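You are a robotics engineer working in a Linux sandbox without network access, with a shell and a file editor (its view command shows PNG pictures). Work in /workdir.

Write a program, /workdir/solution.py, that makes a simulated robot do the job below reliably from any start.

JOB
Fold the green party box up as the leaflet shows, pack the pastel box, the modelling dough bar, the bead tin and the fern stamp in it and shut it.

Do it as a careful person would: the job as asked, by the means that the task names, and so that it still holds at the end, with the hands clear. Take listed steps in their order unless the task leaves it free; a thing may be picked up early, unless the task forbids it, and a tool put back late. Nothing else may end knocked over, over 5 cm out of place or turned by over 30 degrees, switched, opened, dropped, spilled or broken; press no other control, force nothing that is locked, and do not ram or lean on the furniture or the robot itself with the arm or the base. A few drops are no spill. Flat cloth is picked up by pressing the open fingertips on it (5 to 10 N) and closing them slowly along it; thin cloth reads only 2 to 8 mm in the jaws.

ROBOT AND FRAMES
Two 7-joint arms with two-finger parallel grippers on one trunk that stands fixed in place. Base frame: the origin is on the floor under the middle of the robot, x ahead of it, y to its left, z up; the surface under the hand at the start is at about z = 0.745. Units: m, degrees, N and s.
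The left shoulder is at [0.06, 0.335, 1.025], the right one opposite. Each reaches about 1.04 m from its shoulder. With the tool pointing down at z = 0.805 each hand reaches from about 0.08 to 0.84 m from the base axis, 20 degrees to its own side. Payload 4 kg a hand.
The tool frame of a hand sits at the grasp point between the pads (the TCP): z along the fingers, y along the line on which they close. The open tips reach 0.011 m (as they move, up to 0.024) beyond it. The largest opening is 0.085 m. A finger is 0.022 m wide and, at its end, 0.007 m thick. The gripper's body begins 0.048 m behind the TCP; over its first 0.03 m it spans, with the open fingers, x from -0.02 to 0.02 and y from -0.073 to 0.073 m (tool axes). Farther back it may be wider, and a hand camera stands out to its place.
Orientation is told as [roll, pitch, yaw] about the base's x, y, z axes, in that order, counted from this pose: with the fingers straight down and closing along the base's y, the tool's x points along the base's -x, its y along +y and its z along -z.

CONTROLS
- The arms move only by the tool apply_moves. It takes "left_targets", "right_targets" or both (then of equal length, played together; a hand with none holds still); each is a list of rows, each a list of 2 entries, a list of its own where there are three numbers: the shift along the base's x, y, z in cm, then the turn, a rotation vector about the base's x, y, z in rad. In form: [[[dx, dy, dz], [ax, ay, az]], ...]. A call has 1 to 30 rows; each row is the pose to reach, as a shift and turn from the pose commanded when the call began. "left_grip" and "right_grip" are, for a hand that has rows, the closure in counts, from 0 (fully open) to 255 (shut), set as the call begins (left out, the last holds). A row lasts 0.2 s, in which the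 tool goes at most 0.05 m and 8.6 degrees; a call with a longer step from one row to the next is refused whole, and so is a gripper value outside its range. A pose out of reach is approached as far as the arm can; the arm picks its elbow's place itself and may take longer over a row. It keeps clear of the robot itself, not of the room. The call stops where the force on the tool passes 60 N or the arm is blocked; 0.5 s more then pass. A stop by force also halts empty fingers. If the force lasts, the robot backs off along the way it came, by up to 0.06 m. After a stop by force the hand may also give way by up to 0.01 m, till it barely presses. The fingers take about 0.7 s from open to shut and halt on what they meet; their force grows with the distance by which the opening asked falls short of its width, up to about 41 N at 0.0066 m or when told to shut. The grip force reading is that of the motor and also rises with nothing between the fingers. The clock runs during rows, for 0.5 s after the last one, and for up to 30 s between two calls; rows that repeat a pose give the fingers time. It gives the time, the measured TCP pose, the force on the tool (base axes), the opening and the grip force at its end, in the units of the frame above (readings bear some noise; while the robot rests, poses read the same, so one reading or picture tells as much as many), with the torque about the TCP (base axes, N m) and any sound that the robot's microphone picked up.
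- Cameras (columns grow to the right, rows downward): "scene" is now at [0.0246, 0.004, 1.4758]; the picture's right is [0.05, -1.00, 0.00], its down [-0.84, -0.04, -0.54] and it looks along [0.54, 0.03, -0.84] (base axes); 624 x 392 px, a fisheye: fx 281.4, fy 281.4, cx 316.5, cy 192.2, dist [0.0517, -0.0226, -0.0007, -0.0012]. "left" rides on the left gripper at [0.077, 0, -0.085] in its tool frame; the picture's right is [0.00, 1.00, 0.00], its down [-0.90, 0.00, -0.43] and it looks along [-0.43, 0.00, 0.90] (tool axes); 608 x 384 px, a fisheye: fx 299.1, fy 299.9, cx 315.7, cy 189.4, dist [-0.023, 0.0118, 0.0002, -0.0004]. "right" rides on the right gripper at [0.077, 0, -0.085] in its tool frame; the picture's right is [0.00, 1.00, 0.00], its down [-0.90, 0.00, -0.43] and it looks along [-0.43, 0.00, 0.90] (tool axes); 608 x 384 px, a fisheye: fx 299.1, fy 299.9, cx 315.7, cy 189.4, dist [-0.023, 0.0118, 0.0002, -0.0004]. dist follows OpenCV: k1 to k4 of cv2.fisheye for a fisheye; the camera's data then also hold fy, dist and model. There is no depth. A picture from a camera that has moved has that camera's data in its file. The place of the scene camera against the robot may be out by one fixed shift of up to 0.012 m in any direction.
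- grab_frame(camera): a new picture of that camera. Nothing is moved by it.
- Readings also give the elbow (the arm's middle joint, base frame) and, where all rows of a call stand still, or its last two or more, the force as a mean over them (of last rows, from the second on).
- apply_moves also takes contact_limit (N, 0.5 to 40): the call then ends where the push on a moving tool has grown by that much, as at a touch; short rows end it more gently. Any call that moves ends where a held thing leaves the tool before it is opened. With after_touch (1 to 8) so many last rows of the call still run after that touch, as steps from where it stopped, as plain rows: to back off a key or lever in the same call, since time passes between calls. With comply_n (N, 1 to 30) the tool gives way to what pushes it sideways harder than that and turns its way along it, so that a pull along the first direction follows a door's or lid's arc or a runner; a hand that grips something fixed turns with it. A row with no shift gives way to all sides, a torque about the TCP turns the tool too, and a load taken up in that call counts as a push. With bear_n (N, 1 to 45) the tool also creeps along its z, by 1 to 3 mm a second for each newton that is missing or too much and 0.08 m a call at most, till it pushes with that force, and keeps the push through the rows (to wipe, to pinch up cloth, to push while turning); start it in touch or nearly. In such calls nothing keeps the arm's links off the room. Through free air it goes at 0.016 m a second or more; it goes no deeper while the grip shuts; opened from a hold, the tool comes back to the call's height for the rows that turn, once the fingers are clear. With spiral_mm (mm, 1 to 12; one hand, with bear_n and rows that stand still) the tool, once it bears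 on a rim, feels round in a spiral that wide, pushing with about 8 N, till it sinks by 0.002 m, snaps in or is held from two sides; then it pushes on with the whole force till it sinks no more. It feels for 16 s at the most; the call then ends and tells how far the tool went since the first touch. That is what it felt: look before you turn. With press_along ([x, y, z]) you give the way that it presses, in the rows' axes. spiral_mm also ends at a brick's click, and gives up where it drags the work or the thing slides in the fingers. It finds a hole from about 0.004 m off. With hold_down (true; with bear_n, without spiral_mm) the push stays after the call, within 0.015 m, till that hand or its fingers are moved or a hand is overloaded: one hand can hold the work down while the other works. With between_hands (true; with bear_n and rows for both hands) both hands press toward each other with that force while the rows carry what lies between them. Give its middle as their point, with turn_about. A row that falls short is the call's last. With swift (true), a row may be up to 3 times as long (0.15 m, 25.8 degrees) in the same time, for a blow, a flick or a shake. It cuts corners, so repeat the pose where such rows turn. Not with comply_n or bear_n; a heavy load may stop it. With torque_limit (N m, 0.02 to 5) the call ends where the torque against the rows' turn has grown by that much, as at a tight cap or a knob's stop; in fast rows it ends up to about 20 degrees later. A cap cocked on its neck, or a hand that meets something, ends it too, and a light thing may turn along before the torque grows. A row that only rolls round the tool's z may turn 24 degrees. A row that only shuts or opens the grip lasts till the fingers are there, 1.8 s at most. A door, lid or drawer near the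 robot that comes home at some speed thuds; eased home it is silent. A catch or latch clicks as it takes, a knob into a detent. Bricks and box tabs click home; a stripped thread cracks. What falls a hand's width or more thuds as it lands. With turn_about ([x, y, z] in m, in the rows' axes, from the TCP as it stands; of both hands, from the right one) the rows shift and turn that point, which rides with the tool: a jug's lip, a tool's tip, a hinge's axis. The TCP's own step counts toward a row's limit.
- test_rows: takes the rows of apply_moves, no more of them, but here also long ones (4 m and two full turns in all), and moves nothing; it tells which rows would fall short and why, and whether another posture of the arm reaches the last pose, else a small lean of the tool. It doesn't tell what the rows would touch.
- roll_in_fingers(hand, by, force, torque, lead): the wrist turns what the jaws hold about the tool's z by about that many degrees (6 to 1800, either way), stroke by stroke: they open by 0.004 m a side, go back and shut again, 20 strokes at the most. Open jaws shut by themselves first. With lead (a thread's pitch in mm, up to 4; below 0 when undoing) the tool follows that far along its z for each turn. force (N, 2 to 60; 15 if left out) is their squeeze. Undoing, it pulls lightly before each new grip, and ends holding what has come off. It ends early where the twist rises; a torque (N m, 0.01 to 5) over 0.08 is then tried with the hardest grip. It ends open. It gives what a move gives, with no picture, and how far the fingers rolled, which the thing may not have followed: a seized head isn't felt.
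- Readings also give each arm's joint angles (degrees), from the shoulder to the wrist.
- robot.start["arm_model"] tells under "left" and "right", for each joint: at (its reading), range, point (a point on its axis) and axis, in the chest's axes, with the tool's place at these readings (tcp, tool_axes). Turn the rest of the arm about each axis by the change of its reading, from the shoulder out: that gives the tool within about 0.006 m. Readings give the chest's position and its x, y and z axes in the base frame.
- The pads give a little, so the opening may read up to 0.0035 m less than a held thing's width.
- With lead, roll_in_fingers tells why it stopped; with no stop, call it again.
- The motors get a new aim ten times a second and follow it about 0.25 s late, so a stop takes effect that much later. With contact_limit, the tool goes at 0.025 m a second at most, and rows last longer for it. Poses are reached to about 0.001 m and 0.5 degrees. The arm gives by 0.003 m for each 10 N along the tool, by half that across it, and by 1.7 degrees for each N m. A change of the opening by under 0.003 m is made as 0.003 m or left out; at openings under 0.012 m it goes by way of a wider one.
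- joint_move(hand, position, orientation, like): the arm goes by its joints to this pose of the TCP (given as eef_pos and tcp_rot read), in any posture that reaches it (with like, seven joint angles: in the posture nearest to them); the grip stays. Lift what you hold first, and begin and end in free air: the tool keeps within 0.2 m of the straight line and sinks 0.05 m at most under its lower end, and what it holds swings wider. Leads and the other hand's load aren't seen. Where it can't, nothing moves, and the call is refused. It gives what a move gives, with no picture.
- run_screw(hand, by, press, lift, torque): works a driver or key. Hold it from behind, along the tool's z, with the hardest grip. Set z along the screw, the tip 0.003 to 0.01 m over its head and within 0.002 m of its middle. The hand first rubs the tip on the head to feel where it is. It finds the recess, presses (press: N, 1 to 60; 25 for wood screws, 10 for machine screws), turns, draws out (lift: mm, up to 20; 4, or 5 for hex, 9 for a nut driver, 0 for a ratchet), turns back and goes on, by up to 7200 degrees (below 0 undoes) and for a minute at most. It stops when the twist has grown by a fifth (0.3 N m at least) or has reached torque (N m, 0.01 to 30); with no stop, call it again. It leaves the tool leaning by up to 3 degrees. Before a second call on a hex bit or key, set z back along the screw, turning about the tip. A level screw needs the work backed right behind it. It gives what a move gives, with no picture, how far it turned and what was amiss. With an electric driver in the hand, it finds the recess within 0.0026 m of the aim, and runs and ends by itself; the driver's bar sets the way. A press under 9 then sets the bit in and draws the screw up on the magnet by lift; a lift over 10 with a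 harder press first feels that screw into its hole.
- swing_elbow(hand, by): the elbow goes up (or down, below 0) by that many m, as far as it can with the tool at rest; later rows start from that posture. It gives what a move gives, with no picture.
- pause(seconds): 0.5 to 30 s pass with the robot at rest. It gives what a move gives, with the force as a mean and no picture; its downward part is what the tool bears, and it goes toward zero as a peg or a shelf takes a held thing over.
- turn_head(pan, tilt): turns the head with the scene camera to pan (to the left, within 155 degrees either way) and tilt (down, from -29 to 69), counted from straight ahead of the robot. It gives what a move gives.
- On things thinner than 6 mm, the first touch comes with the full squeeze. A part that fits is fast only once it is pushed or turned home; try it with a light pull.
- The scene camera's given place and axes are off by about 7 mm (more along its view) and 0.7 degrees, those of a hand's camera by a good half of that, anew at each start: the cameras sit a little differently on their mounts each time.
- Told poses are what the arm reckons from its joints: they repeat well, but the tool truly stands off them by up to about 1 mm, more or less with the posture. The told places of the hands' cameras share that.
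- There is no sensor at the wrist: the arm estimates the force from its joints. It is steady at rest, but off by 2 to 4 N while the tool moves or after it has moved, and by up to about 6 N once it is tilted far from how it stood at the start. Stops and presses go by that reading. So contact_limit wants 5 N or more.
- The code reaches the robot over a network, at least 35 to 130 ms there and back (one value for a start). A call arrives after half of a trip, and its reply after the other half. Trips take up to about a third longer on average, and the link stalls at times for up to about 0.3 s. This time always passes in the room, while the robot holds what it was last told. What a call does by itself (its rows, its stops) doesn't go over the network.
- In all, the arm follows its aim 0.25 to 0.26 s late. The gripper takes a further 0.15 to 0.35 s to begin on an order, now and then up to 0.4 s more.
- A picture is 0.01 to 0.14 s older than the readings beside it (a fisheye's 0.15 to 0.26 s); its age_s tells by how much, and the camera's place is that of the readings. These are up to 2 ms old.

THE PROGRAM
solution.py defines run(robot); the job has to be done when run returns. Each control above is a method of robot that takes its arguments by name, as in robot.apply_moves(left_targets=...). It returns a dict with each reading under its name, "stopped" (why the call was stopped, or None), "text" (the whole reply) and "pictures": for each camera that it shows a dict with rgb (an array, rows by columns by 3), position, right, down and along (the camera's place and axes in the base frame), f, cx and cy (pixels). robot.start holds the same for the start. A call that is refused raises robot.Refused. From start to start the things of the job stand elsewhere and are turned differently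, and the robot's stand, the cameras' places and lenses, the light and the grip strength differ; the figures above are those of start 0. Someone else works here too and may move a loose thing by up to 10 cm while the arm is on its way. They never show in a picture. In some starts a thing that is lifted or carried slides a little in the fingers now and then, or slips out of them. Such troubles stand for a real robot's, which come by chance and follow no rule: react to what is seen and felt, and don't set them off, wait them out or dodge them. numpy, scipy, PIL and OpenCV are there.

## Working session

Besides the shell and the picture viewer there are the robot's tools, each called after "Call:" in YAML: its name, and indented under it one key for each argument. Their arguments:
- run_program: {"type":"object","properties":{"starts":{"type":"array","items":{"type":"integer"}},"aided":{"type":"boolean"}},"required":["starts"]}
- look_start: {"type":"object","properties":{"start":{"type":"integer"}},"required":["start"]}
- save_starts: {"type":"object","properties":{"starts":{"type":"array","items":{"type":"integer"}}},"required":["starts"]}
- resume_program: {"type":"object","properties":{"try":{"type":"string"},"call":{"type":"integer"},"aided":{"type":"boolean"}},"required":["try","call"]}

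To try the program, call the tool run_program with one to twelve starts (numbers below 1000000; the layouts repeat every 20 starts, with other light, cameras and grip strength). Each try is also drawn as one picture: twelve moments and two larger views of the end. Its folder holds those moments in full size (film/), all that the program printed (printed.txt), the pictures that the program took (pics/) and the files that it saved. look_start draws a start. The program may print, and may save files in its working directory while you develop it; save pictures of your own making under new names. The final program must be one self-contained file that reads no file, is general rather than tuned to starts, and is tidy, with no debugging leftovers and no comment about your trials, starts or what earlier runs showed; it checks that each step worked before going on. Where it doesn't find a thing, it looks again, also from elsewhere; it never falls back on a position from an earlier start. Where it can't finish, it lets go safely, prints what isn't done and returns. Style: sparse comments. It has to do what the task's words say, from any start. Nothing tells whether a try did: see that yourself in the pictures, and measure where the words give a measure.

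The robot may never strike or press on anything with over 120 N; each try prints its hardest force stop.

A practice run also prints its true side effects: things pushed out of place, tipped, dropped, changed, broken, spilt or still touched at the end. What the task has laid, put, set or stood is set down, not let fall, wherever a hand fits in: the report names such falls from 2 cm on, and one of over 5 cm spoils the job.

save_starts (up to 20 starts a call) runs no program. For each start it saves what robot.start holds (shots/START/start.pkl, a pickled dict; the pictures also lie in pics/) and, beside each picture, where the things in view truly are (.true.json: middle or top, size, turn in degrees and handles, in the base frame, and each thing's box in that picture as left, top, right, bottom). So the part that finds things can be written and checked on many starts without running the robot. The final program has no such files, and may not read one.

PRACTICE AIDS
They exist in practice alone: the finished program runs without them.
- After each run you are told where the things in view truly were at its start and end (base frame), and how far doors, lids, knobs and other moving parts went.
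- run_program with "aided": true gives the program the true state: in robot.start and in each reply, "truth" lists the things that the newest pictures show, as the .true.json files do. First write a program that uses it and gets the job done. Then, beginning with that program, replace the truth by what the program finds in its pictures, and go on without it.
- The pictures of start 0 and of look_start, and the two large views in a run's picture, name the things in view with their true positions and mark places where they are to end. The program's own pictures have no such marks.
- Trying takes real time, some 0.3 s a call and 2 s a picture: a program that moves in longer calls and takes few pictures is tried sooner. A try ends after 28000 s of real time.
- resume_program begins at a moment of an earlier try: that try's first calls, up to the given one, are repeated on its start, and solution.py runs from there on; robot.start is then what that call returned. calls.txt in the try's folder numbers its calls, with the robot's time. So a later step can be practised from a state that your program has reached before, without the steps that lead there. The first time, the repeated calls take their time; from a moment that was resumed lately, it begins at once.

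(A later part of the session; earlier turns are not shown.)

View /workdir/pics/all0.png

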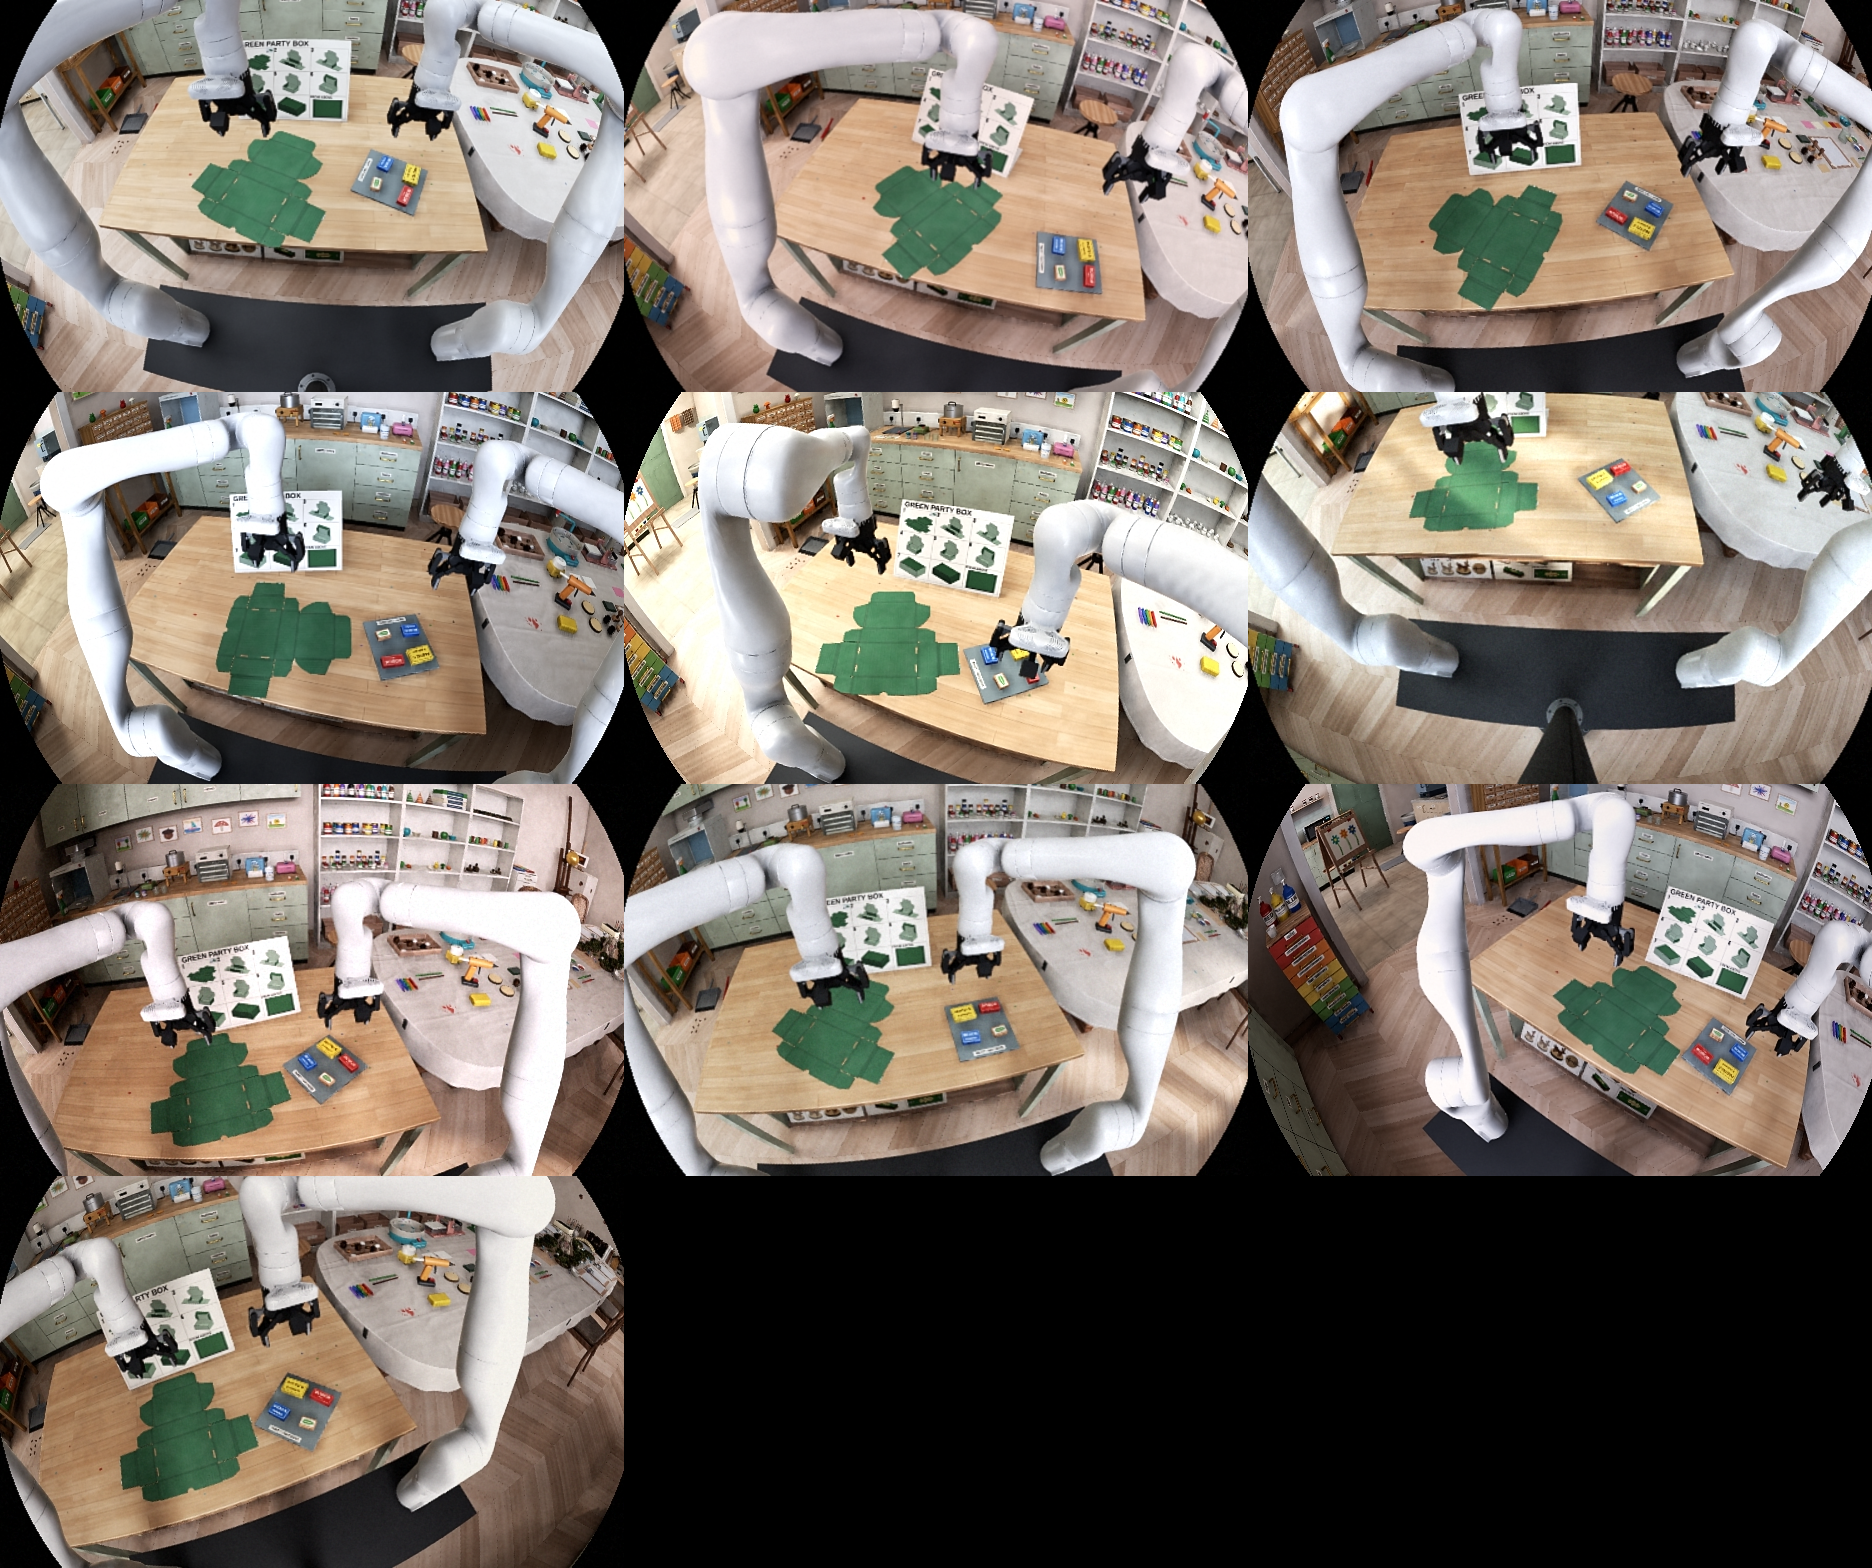

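View /workdir/pics/all1.png

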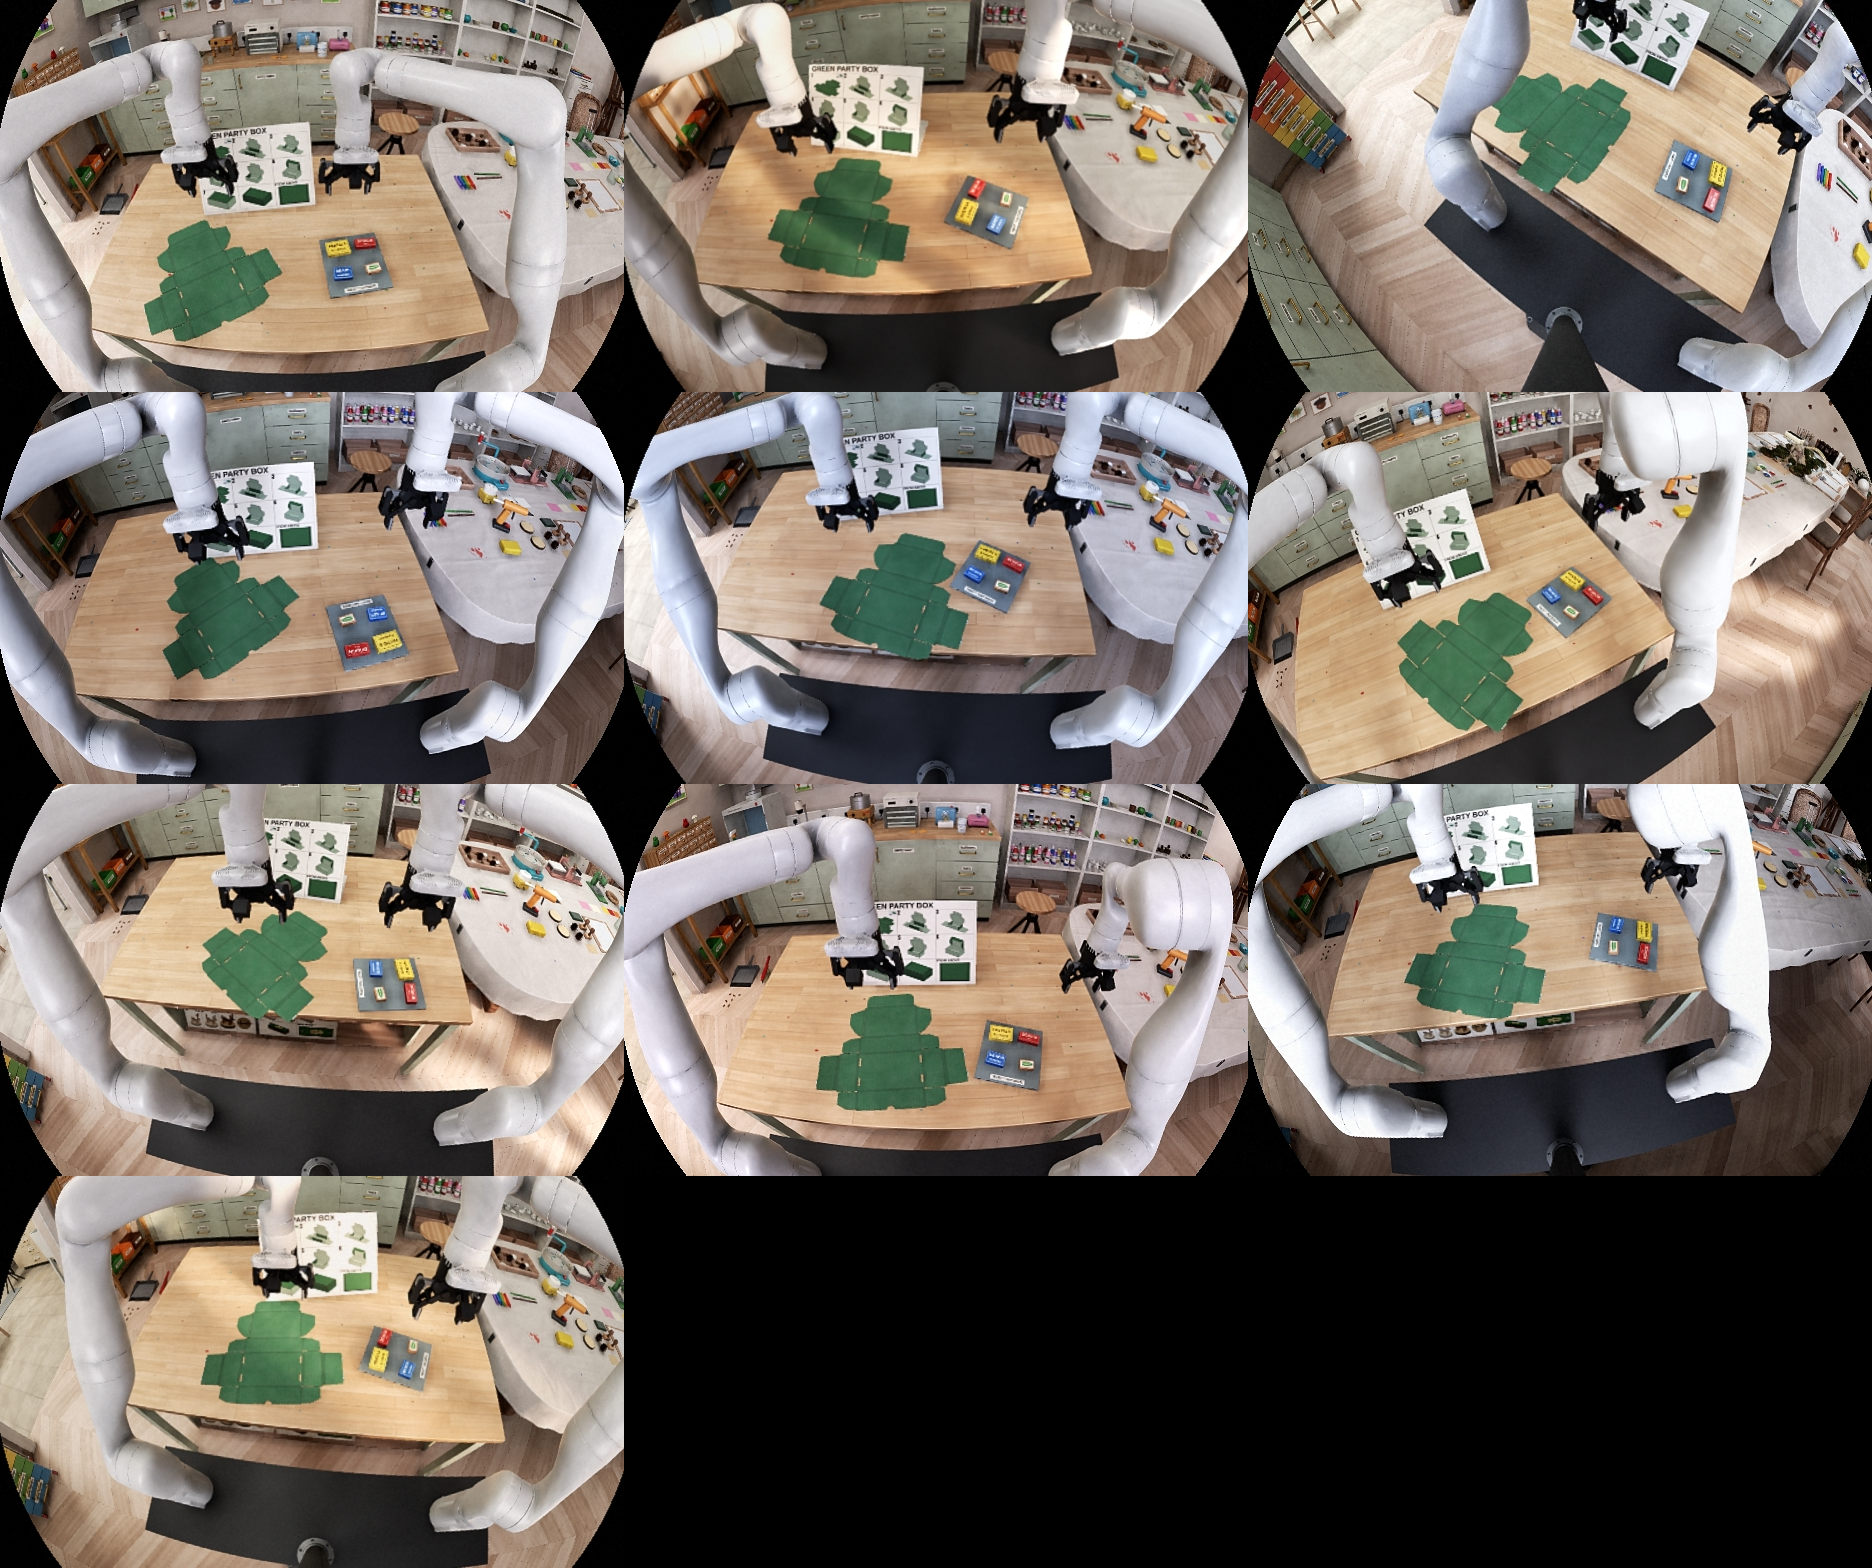

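```bash
mkdir -p /workdir/dev; cd /workdir; cat > dev/base0.py <<'EOF'
import numpy as np, json, pickle, time
from scipy.spatial.transform import Rotation as Rot
R0 = np.diag([-1.0, 1.0, -1.0])
def rpy(r,p,y): return Rot.from_euler('xyz',[r,p,y],degrees=True).as_matrix()@R0
class Bot:
    def __init__(s, robot):
        s.r=robot; s.last=robot.start
        s.cmd={h:s.pose(h) for h in('left','right')}
    def pose(s,h):
        return np.array(s.last[h+'_eef_pos']), rpy(*s.last[h+'_tcp_rot'])
    def go(s,h,p,R,grip=None,step=0.04,**kw):
        p=np.array(p,float)
        p0,Ra=s.cmd[h]
        rv=Rot.from_matrix(R@Ra.T).as_rotvec()
        n=int(max(1,np.ceil(np.linalg.norm(p-p0)/step),np.ceil(np.degrees(np.linalg.norm(rv))/8)))
        rows=[[list((p-p0)*100*k/n),list(rv*k/n)] for k in range(1,n+1)]
        a={h+'_targets':rows}
        if grip is not None: a[h+'_grip']=grip
        s.last=s.r.apply_moves(**a,**kw)
        s.cmd[h]=(p,R) if not s.last['stopped'] else s.pose(h)
        return s.last
EOF
cat dev/base0.py > solution.py; cat >> solution.py <<'EOF'
def run(robot):
    b=Bot(robot)
    for t in robot.start['truth']: print(t)
    r=b.go('left',[0.62,0.2,1.0],rpy(0,-45,0))
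    print(r['text']); print(r.keys(), r['pictures'].keys())
    r=robot.grab_frame(camera='left'); print(r.keys()); print(r['text'])
    for t in r['truth']: print(t)
    b.go('left',[0.72,0.2,0.93],rpy(0,-45,0))
    robot.grab_frame(camera='left')
    b.go('left',[0.5,0.2,0.98],rpy(0,20,0))
    r=robot.grab_frame(camera='left')
    for t in r['truth']: print(t)
    b.go('left',[0.62,0.15,0.90],rpy(0,20,0))
    r=robot.grab_frame(camera='left')
    for t in r['truth']: print(t)
EOF
```

```text
(no output)
```

Call:
run_program:
  starts: [0]
  aided: true

```text
start 0: the program ran to its end; ended at 9 s after 8 calls; force stops 0; side effects: none; picture: runs/002_start0/film.png
truly, at the start (base frame, m): green party box middle [0.465, 0.229, 0.746], turned -112.0 degrees; pastel box middle [0.576, -0.27, 0.762], turned 160.0 degrees; green party box inside top [0.469, 0.227, 0.748], turned -112.0 degrees; modelling dough bar middle [0.492, -0.237, 0.763], turned 153.0 degrees; bead tin middle [0.615, -0.185, 0.762], turned 152.0 degrees; fern stamp middle [0.529, -0.149, 0.763], turned 163.0 degrees; party favours board middle [0.559, -0.203, 0.749], turned 157.0 degrees; green party box right outer wall middle [0.417, 0.11, 0.746], turned to 0.0 degrees (shut 90.0, open 0.0); green party box right front ear middle [0.336, 0.149, 0.746], turned to -0.0 degrees (shut 90.0, open 0.0); green party box front wall middle [0.381, 0.262, 0.746], turned to 0.0 degrees (shut 90.0, open 0.0); green party box right wall top middle [0.405, 0.079, 0.746], turned to 0.0 degrees (shut 90.0, open 0.0); green party box right back ear middle [0.502, 0.082, 0.746], turned to 0.0 degrees (shut 90.0, open 0.0); green party box back wall middle [0.549, 0.195, 0.746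], turned to -0.0 degrees (shut 90.0, open 0.0); green party box right inner wall middle [0.393, 0.049, 0.746], turned to 0.0 degrees (shut 90.0, open 0.0); green party box right lid wing middle [0.593, 0.06, 0.746], turned to 0.0 degrees (shut 90.0, open 0.0); green party box left outer wall middle [0.513, 0.347, 0.746], turned to 0.0 degrees (shut 90.0, open 0.0)
truly, at the end (base frame, m): green party box middle [0.465, 0.229, 0.746], turned -112.0 degrees; pastel box middle [0.576, -0.27, 0.762], turned 160.0 degrees; green party box inside top [0.469, 0.227, 0.748], turned -112.0 degrees; modelling dough bar middle [0.492, -0.237, 0.763], turned 153.0 degrees; bead tin middle [0.615, -0.185, 0.762], turned 152.0 degrees; fern stamp middle [0.529, -0.149, 0.763], turned 163.0 degrees; green party box lid middle [0.632, 0.161, 0.746], turned to -0.0 degrees (shut 90.0, open 0.0); green party box back wall middle [0.549, 0.195, 0.746], turned to -0.0 degrees (shut 90.0, open 0.0); green party box right lid wing middle [0.593, 0.06, 0.746], turned to 0.0 degrees (shut 90.0, open 0.0); green party box tuck flap middle [0.712, 0.129, 0.746], turned to -0.0 degrees (shut 90.0, open 0.0); green party box left lid wing middle [0.674, 0.262, 0.746], turned to 0.0 degrees (shut 90.0, open 0.0); green party box right back ear middle [0.502, 0.082, 0.746], turned to 0.0 degrees (shut 90.0, open 0.0); green party box left back ear middle [0.594, 0.309, 0.746], turned to 0.0 degrees (shut 90.0, open 0.0); green party box right outer wall middle [0.417, 0.11, 0.746], turned to 0.0 degrees (shut 90.0, open 0.0); party favours board middle [0.559, -0.203, 0.749], turned 157.0 degrees; green party box left outer wall middle [0.513, 0.347, 0.746], turned to 0.0 degrees (shut 90.0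, open 0.0)
truly, parts that move: green party box right outer wall turns from 90 (shut) to 0 (open) degrees: 0 at the start, 0 to 0 on the way, 0 at the end; green party box right front ear turns from 90 (shut) to 0 (open) degrees: -0 at the start, -0 to -0 on the way, -0 at the end; green party box front wall turns from 90 (shut) to 0 (open) degrees: 0 at the start, 0 to 0 on the way, 0 at the end; green party box right wall top turns from 90 (shut) to 0 (open) degrees: 0 at the start, 0 to 0 on the way, 0 at the end; green party box right back ear turns from 90 (shut) to 0 (open) degrees: 0 at the start, 0 to 0 on the way, 0 at the end; green party box back wall turns from 90 (shut) to 0 (open) degrees: -0 at the start, -0 to -0 on the way, -0 at the end; green party box right inner wall turns from 90 (shut) to 0 (open) degrees: 0 at the start, 0 to 0 on the way, 0 at the end; green party box right lid wing turns from 90 (shut) to 0 (open) degrees: 0 at the start, 0 to 0 on the way, 0 at the end
2, 0.096], 'yaw': -112.0}
{'name': 'modelling dough bar', 'centre': [0.492, -0.237, 0.763], 'size': [0.066, 0.032, 0.018], 'yaw': 153.0, 'tilt': 0, 'foot_top_z': [0.754, 0.772]}
{'name': 'bead tin', 'centre': [0.615, -0.185, 0.762], 'size': [0.056, 0.04, 0.017], 'yaw': 152.0, 'tilt': 0, 'foot_top_z': [0.754, 0.771]}
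{'name': 'fern stamp', 'centre': [0.529, -0.149, 0.763], 'size': [0.044, 0.03, 0.018], 'yaw': 163.0, 'tilt': 0, 'foot_top_z': [0.754, 0.772]}
{'name': 'green party box lid', 'centre': [0.632, 0.161, 0.746], 'moves': 'turns', 'axis': [-0.37, -0.93, 0.0], 'pivot': [0.577, 0.184, 0.746], 'now': -0.0, 'shut_open': [90.0, 0.0]}
{'name': 'green party box back wall', 'centre': [0.549, 0.195, 0.746], 'moves': 'turns', 'axis': [-0.37, -0.93, 0.0], 'pivot': [0.522, 0.206, 0.746], 'now': -0.0, 'shut_open': [90.0, 0.0]}
{'name': 'green party box right lid wing', 'centre': [0.593, 0.06, 0.746], 'handles': [[0.598, 0.036, 0.746]], 'moves': 'turns', 'axis': [-0.93, 0.37, 0.0], 'pivot': [0.598, 0.081, 0.746], 'now': 0.0, 'shut_open': [90.0, 0.0]}
{'name': 'green party box tuck flap', 'centre': [0.712, 0.129, 0.746], 'handles': [[0.729, 0.122, 0.746]], 'moves': 'turns', 'axis': [-0.37, -0.93, 0.0], 'pivot': [0.688, 0.139, 0.746], 'now': -0.0, 'shut_open': [90.0, 0.0]}
{'name': 'green party box left lid wing', 'centre': [0.674, 0.262, 0.746], 'handles': [[0.694, 0.275, 0.746]], 'moves': 'turns', 'axis': [0.93, -0.37, 0.0], 'pivot': [0.663, 0.243, 0.746], 'now': 0.0, 'shut_open': [90.0, 0.0]}
{'name': 'green party box right back ear', 'centre': [0.502, 0.082, 0.746], 'handles': [[0.49, 0.063, 0.746]], 'moves': 'turns', 'axis': [-0.93, 0.37, 0.0], 'pivot': [0.515, 0.106, 0.746], 'now': 0.0, 'shut_open': [90.0, 0.0]}
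{'name': 'green party box left back ear', 'centre': [0.594, 0.309, 0.746], 'handles': [[0.598, 0.331, 0.746]], 'moves': 'turns', 'axis': [0.93, -0.37, 0.0], 'pivot': [0.585, 0.282, 0.746], 'now': 0.0, 'shut_open': [90.0, 0.0]}
{'name': 'green party box right outer wall', 'centre': [0.417, 0.11, 0.746], 'moves': 'turns', 'axis': [-0.93, 0.37, 0.0], 'pivot': [0.428, 0.137, 0.746], 'now': 0.0, 'shut_open': [90.0, 0.0]}
{'name': 'party favours board', 'centre': [0.559, -0.203, 0.749], 'size': [0.19, 0.21, 0.009], 'yaw': 157.0, 'tilt': 0, 'foot_top_z': [0.745, 0.754]}
{'name': 'green party box left outer wall', 'centre': [0.513, 0.347, 0.746], 'moves': 'turns', 'axis': [0.93, -0.37, 0.0], 'pivot': [0.502, 0.32, 0.746], 'now': 0.0, 'shut_open': [90.0, 0.0]}
```

```bash
cd /workdir; ls -R runs/002_start0; cat runs/002_start0/calls.txt; grep -v "^{'name" runs/002_start0/printed.txt | cut -c1-400; grep "^{'name" runs/002_start0/printed.txt | sort -u | grep pivot | cut -c26-
```

```text
runs/002_start0:
calls.txt
film
film.png
pics
printed.txt
solution.py

runs/002_start0/film:
00_0s.png
01_0s.png
02_0s.png
03_7s.png
04_7s.png
05_7s.png
06_7s.png
07_7s.png
08_7s.png
09_9s.png
10_9s.png
11_9s.png

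runs/002_start0/pics:
000_left.json
000_left.png
000_right.json
000_right.png
000_scene.json
000_scene.png
002_left.json
002_left.png
004_left.json
004_left.png
007_left.json
007_left.png
009_left.json
009_left.png
1 2.3 s apply_moves
2 2.5 s grab_frame
3 4.0 s apply_moves
4 4.2 s grab_frame
5 7.3 s apply_moves
6 7.4 s grab_frame
7 8.8 s apply_moves
8 9.0 s grab_frame
clock: 2.3
left_eef_pos: [0.6198, 0.1997, 0.9999]
left_tcp_rot: [-0.3, -44.9, 0.3]
left_force: [-2.6, 1.8, -0.7]
left_wrist_torque: [-0.11, -0.35, -0.05]
left_width: 0.0853
left_finger_force: 0.0
left_joint angles: [27.4, 17.7, 8.6, 113.5, 62.3, 12.9, 102.5]
left_elbow: [0.177, 0.276, 1.4249]
right_eef_pos: [0.5062, -0.1989, 1.0146]
right_tcp_rot: [0.1, 0.0, 0.0]
right_force: [-0.5, -0.1, 0.4]
right_wrist_torque: [0.02, -0.07, -0.02]
right_width: 0.0853
right_finger_force: 0.0
right_joint angles: [-14.5, 31.2, -51.0, 82.3, 24.3, 77.9, 142.6]
right_elbow: [0.265, -0.391, 1.3869]
left joints allow a turn about the tool's z of: [80.0, -360.0]
chest position: [-0.0001, -0.0001, 1.0248]
chest axes: [[1.0, 0.0, 0.0], [0.0, 1.0, 0.0], [0.0, 0.0, 1.0]]
head pan, tilt: [2.8, 57.2]
dict_keys(['stopped', 'text', 'clock', 'left_eef_pos', 'left_tcp_rot', 'left_force', 'left_wrist_torque', 'left_width', 'left_finger_force', 'left_joint angles', 'left_elbow', 'right_eef_pos', 'right_tcp_rot', 'right_force', 'right_wrist_torque', 'right_width', 'right_finger_force', 'right_joint angles', 'right_elbow', "left joints allow a turn about the tool's z of", 'chest position', 'chest axes
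dict_keys(['stopped', 'text', 'taken', 'truth', 'pictures'])
taken
 back wall', 'centre': [0.549, 0.195, 0.746], 'moves': 'turns', 'axis': [-0.37, -0.93, 0.0], 'pivot': [0.522, 0.206, 0.746], 'now': -0.0, 'shut_open': [90.0, 0.0]}
 front wall', 'centre': [0.381, 0.262, 0.746], 'moves': 'turns', 'axis': [0.37, 0.93, 0.0], 'pivot': [0.408, 0.252, 0.746], 'now': 0.0, 'shut_open': [90.0, 0.0]}
 left back ear', 'centre': [0.594, 0.309, 0.746], 'handles': [[0.598, 0.331, 0.746]], 'moves': 'turns', 'axis': [0.93, -0.37, 0.0], 'pivot': [0.585, 0.282, 0.746], 'now': 0.0, 'shut_open': [90.0, 0.0]}
 left lid wing', 'centre': [0.674, 0.262, 0.746], 'handles': [[0.694, 0.275, 0.746]], 'moves': 'turns', 'axis': [0.93, -0.37, 0.0], 'pivot': [0.663, 0.243, 0.746], 'now': 0.0, 'shut_open': [90.0, 0.0]}
 left outer wall', 'centre': [0.513, 0.347, 0.746], 'moves': 'turns', 'axis': [0.93, -0.37, 0.0], 'pivot': [0.502, 0.32, 0.746], 'now': 0.0, 'shut_open': [90.0, 0.0]}
 left wall top', 'centre': [0.525, 0.378, 0.746], 'moves': 'turns', 'axis': [0.93, -0.37, 0.0], 'pivot': [0.524, 0.375, 0.746], 'now': 0.0, 'shut_open': [90.0, 0.0]}
 lid', 'centre': [0.632, 0.161, 0.746], 'moves': 'turns', 'axis': [-0.37, -0.93, 0.0], 'pivot': [0.577, 0.184, 0.746], 'now': -0.0, 'shut_open': [90.0, 0.0]}
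 right back ear', 'centre': [0.502, 0.082, 0.746], 'handles': [[0.49, 0.063, 0.746]], 'moves': 'turns', 'axis': [-0.93, 0.37, 0.0], 'pivot': [0.515, 0.106, 0.746], 'now': 0.0, 'shut_open': [90.0, 0.0]}
 right front ear', 'centre': [0.336, 0.149, 0.746], 'handles': [[0.331, 0.127, 0.746]], 'moves': 'turns', 'axis': [-0.93, 0.37, 0.0], 'pivot': [0.344, 0.175, 0.746], 'now': -0.0, 'shut_open': [90.0, 0.0]}
 right inner wall', 'centre': [0.393, 0.049, 0.746], 'handles': [[0.385, 0.03, 0.746]], 'moves': 'turns', 'axis': [-0.93, 0.37, 0.0], 'pivot': [0.404, 0.076, 0.746], 'now': 0.0, 'shut_open': [90.0, 0.0]}
 right lid wing', 'centre': [0.593, 0.06, 0.746], 'handles': [[0.598, 0.036, 0.746]], 'moves': 'turns', 'axis': [-0.93, 0.37, 0.0], 'pivot': [0.598, 0.081, 0.746], 'now': 0.0, 'shut_open': [90.0, 0.0]}
 right outer wall', 'centre': [0.417, 0.11, 0.746], 'moves': 'turns', 'axis': [-0.93, 0.37, 0.0], 'pivot': [0.428, 0.137, 0.746], 'now': 0.0, 'shut_open': [90.0, 0.0]}
 right wall top', 'centre': [0.405, 0.079, 0.746], 'moves': 'turns', 'axis': [-0.93, 0.37, 0.0], 'pivot': [0.406, 0.083, 0.746], 'now': 0.0, 'shut_open': [90.0, 0.0]}
 tuck flap', 'centre': [0.712, 0.129, 0.746], 'handles': [[0.729, 0.122, 0.746]], 'moves': 'turns', 'axis': [-0.37, -0.93, 0.0], 'pivot': [0.688, 0.139, 0.746], 'now': -0.0, 'shut_open': [90.0, 0.0]}
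```

```bash
cd /workdir; python3 -c "
from PIL import Image
d='runs/002_start0/pics/'
Image.open(d+'002_left.png').rotate(180).resize((1824,1152),Image.LANCZOS).save('pics/a.png')
W=Image.new('RGB',(1216,1536))
W.paste(Image.open(d+'007_left.png').rotate(180).resize((1216,768),Image.LANCZOS),(0,0))
W.paste(Image.open(d+'009_left.png').rotate(180).resize((1216,768),Image.LANCZOS),(0,768))
W.save('pics/b.png')
"
```

```text
(no output)
```

View /workdir/pics/a.png

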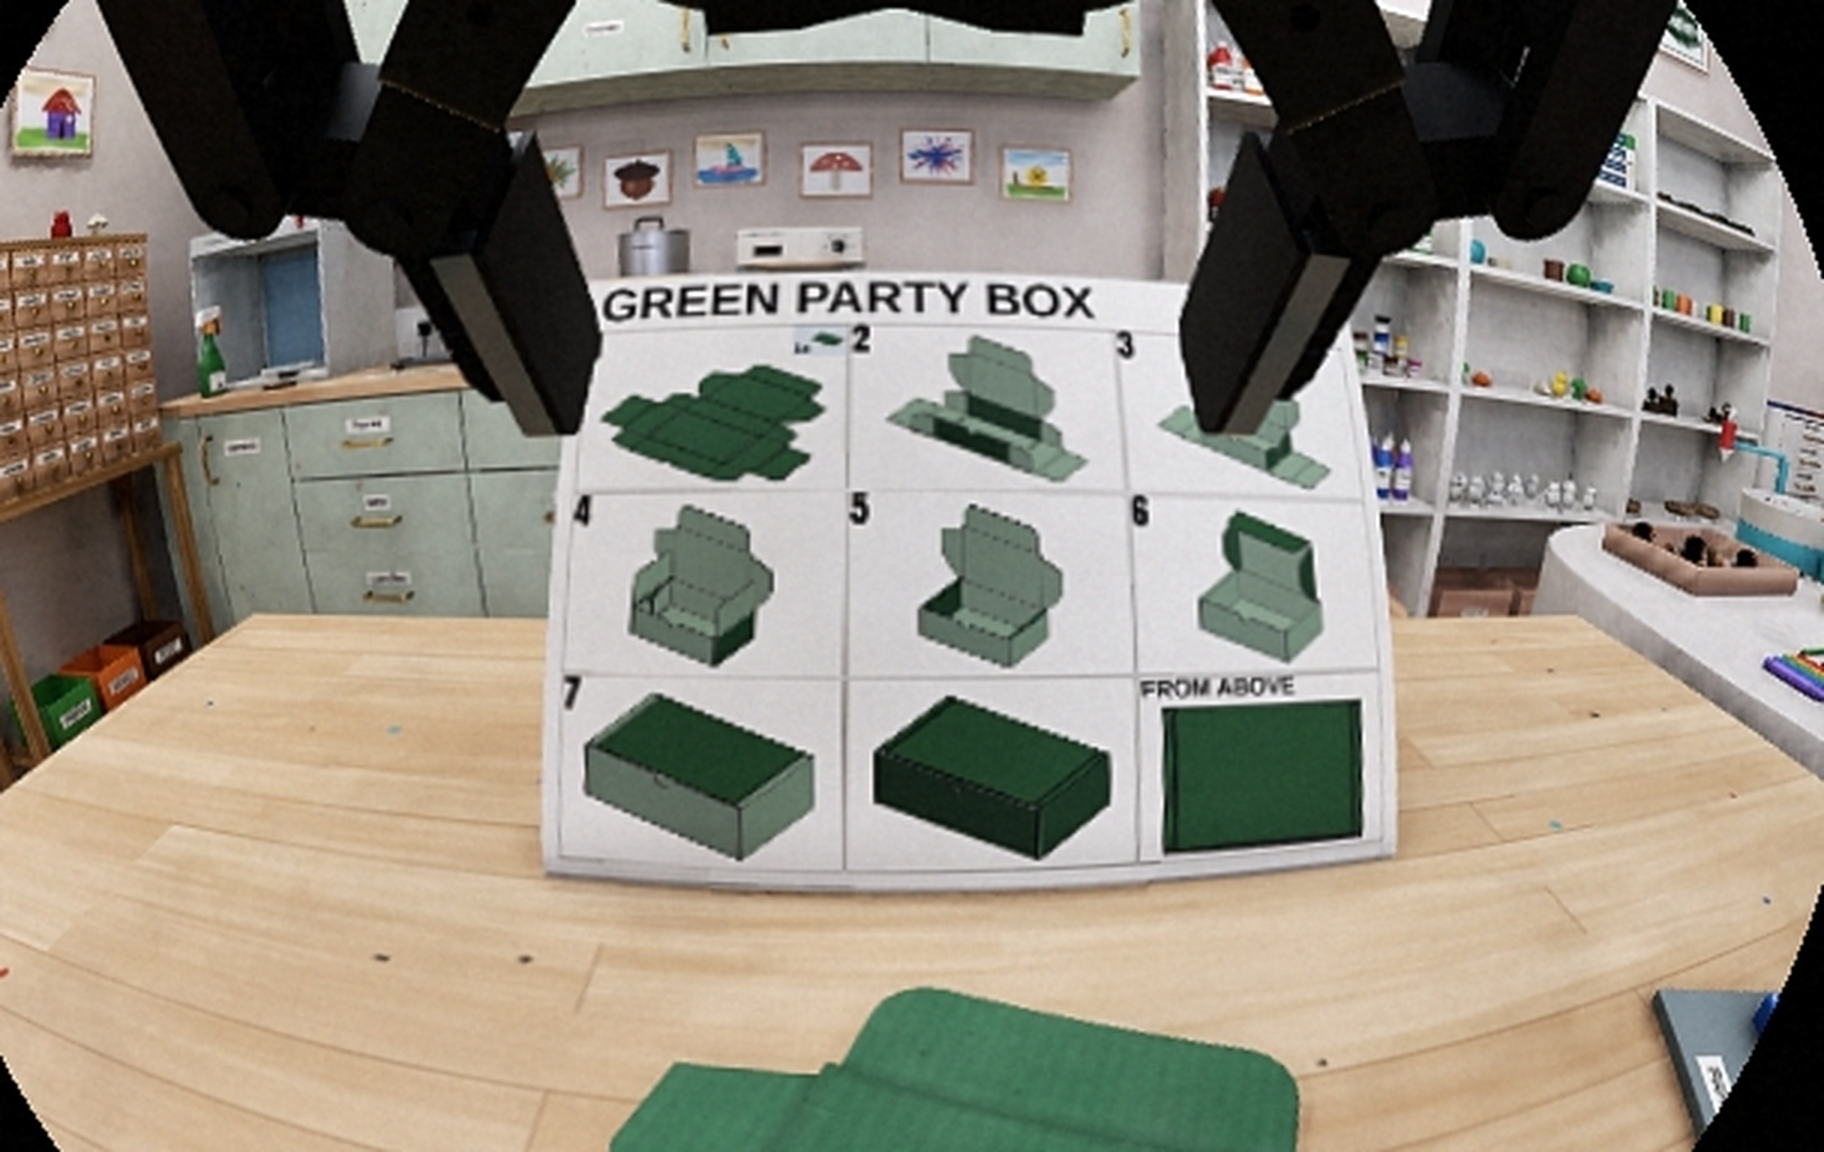

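View /workdir/pics/b.png

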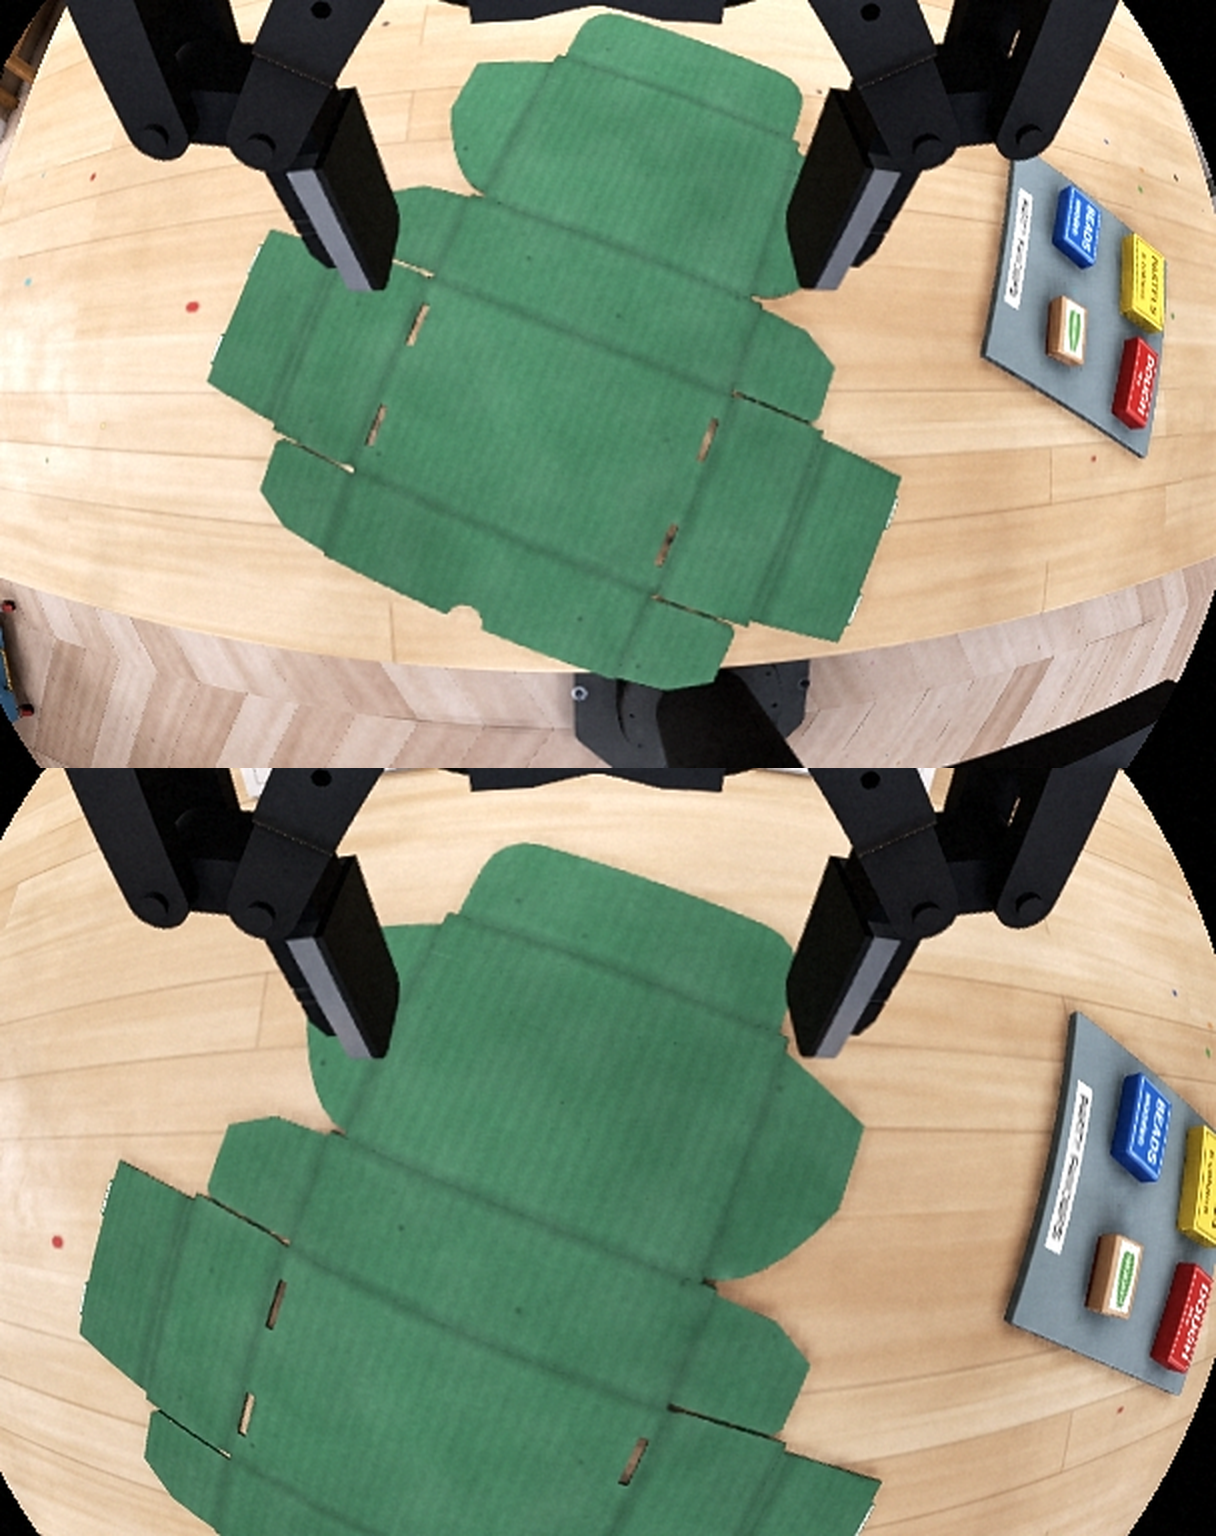

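View /workdir/runs/002_start0/film.png

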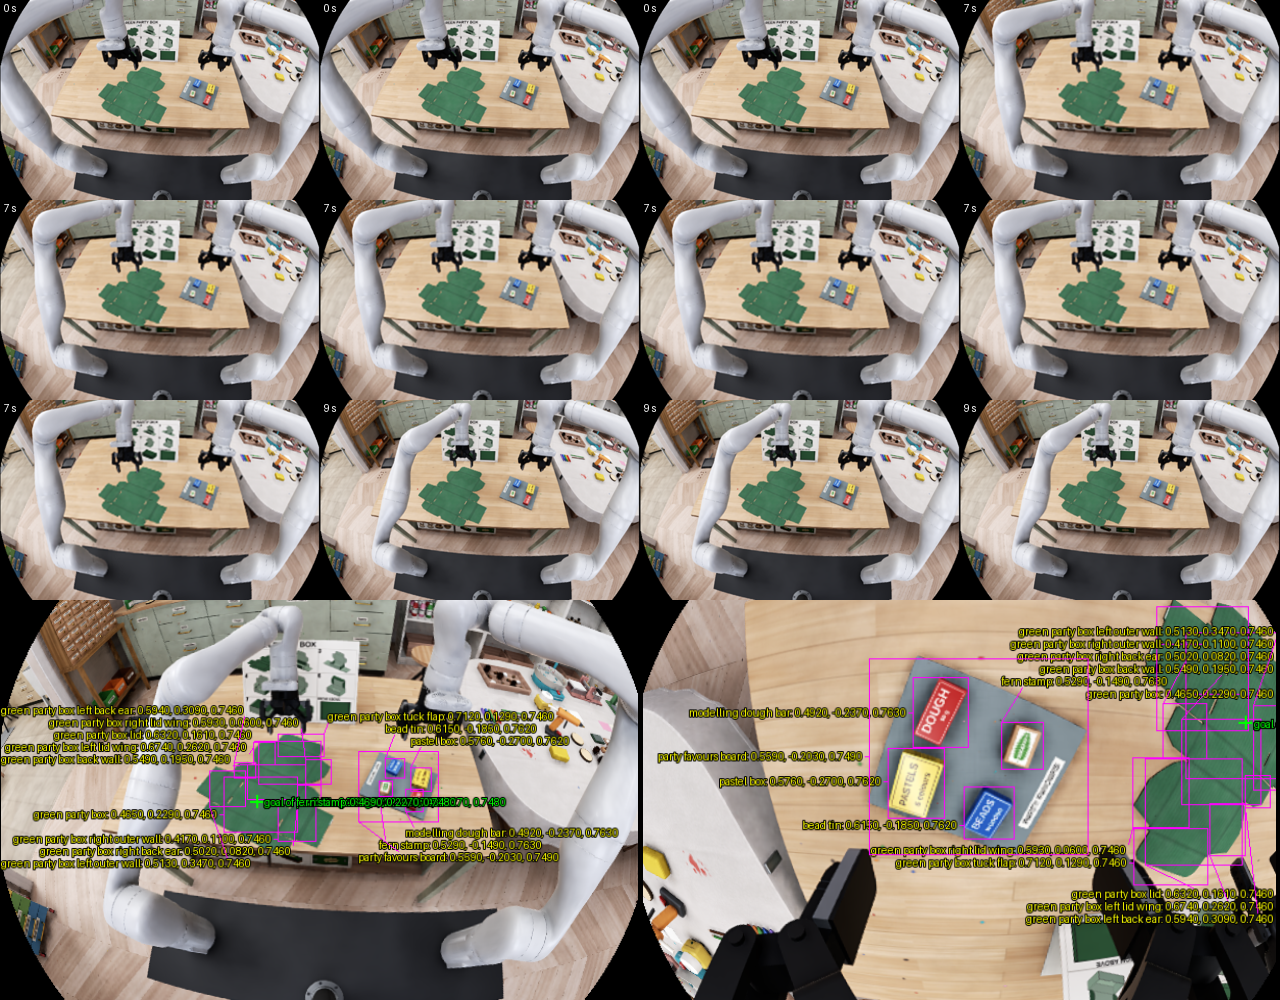

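```bash
cd /workdir; cat > dev/cam.py <<'EOF'
import numpy as np, json, cv2
from PIL import Image
def load(path):
    c=json.load(open(path+'.json')); c={k:(np.array(v) if isinstance(v,list) else v) for k,v in c.items()}
    c['rgb']=np.array(Image.open(path+'.png').convert('RGB')); return c
def project(c,P):
    d=np.asarray(P,float)-c['position']
    x=d@c['right']; y=d@c['down']; z=d@c['along']
    r=np.hypot(x,y)+1e-12; t=np.arctan2(r,z); k=c['dist']; t2=t*t
    td=t*(1+t2*(k[0]+t2*(k[1]+t2*(k[2]+t2*k[3]))))
    return np.stack([c['cx']+c['f']*td*x/r, c['cy']+c['fy']*td*y/r],-1)
EOF
cat > dev/ortho.py <<'EOF'
import sys; sys.path.insert(0,'dev')
from cam import *
c=load('runs/002_start0/pics/007_left')
yaw=np.radians(-112.0); U=np.array([np.cos(yaw),np.sin(yaw),0]); V=np.array([-np.sin(yaw),np.cos(yaw),0])
O=np.array([0.465,0.229,0.7475])
s=3000
u,v=np.meshgrid(np.arange(-0.25,0.25,1/s),np.arange(0.31,-0.14,-1/s))
def orth(c):
    px=project(c,O+u[...,None]*U+v[...,None]*V).astype(np.float32)
    return cv2.remap(c['rgb'],px[...,0],px[...,1],cv2.INTER_CUBIC)
im=orth(c)
for k in range(-24,25,2):
    x=int((k/100+0.25)*s); cv2.line(im,(x,0),(x,12),(255,0,0),1); cv2.putText(im,str(k),(x-10,28),0,0.45,(255,0,0),1)
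    for j in range(-12,31,2):
        y=int((0.31-j/100)*s); cv2.circle(im,(x,y),1,(255,0,0),-1)
for j in range(-12,31,2):
    y=int((0.31-j/100)*s); cv2.putText(im,str(j),(2,y+4),0,0.45,(255,0,0),1)
Image.fromarray(im).save('pics/b.png')
import re,ast
seen=set()
for l in open('runs/002_start0/printed.txt'):
    if l.startswith("{'name") and 'pivot' in l:
        t=ast.literal_eval(l)
        if t['name'] in seen: continue
        seen.add(t['name'])
        f=lambda p:np.round([(np.array(p)-O)@U*1000,(np.array(p)-O)@V*1000],1)
        print(t['name'][16:],'c',f(t['centre']),'piv',f(t['pivot']),[f(h) for h in t.get('handles',[])])
Image.open('runs/002_start0/pics/004_left.png').rotate(180).crop((130,40,520,384)).resize((1560,1376),Image.LANCZOS).save('pics/a.png')
EOF
python3 dev/ortho.py
```

```text
right outer wall c [1.283e+02 1.000e-01] piv [99.2  0.2] []
right front ear c [122.5 -89.6] piv [ 95.4 -92. ] [array([144.8, -86. ])]
front wall c [  0.9 -90.2] piv [  0.  -61.5] []
right wall top c [161.6   0.6] piv [157.5  -0. ] []
right back ear c [122.4  89.4] piv [95.3 92.4] [array([144.5,  85.4])]
back wall c [ 0.1 90.6] piv [-0.  61.5] []
right inner wall c [193.9   0.7] piv [164.7   0.8] [array([214.5,   0.4])]
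right lid wing c [108.7 182. ] piv [ 87.4 178.8] [array([129.1, 195.6])]
left outer wall c [-127.4    0.3] piv [-98.2   0.2] []
lid c [  0.5 180.3] piv [ -0.2 120.7] []
left lid wing c [-108.9  181.4] piv [-87.2 178.3] [array([-128.4,  195.1])]
left back ear c [-122.5   89.6] piv [-94.1  91.4] [array([-144.4,   85.1])]
tuck flap c [2.000e-01 2.665e+02] piv [-1.000e-01  2.405e+02] [array([  0.3, 284.9])]
left wall top c [-160.6   -0.2] piv [-157.5    0. ] []
```

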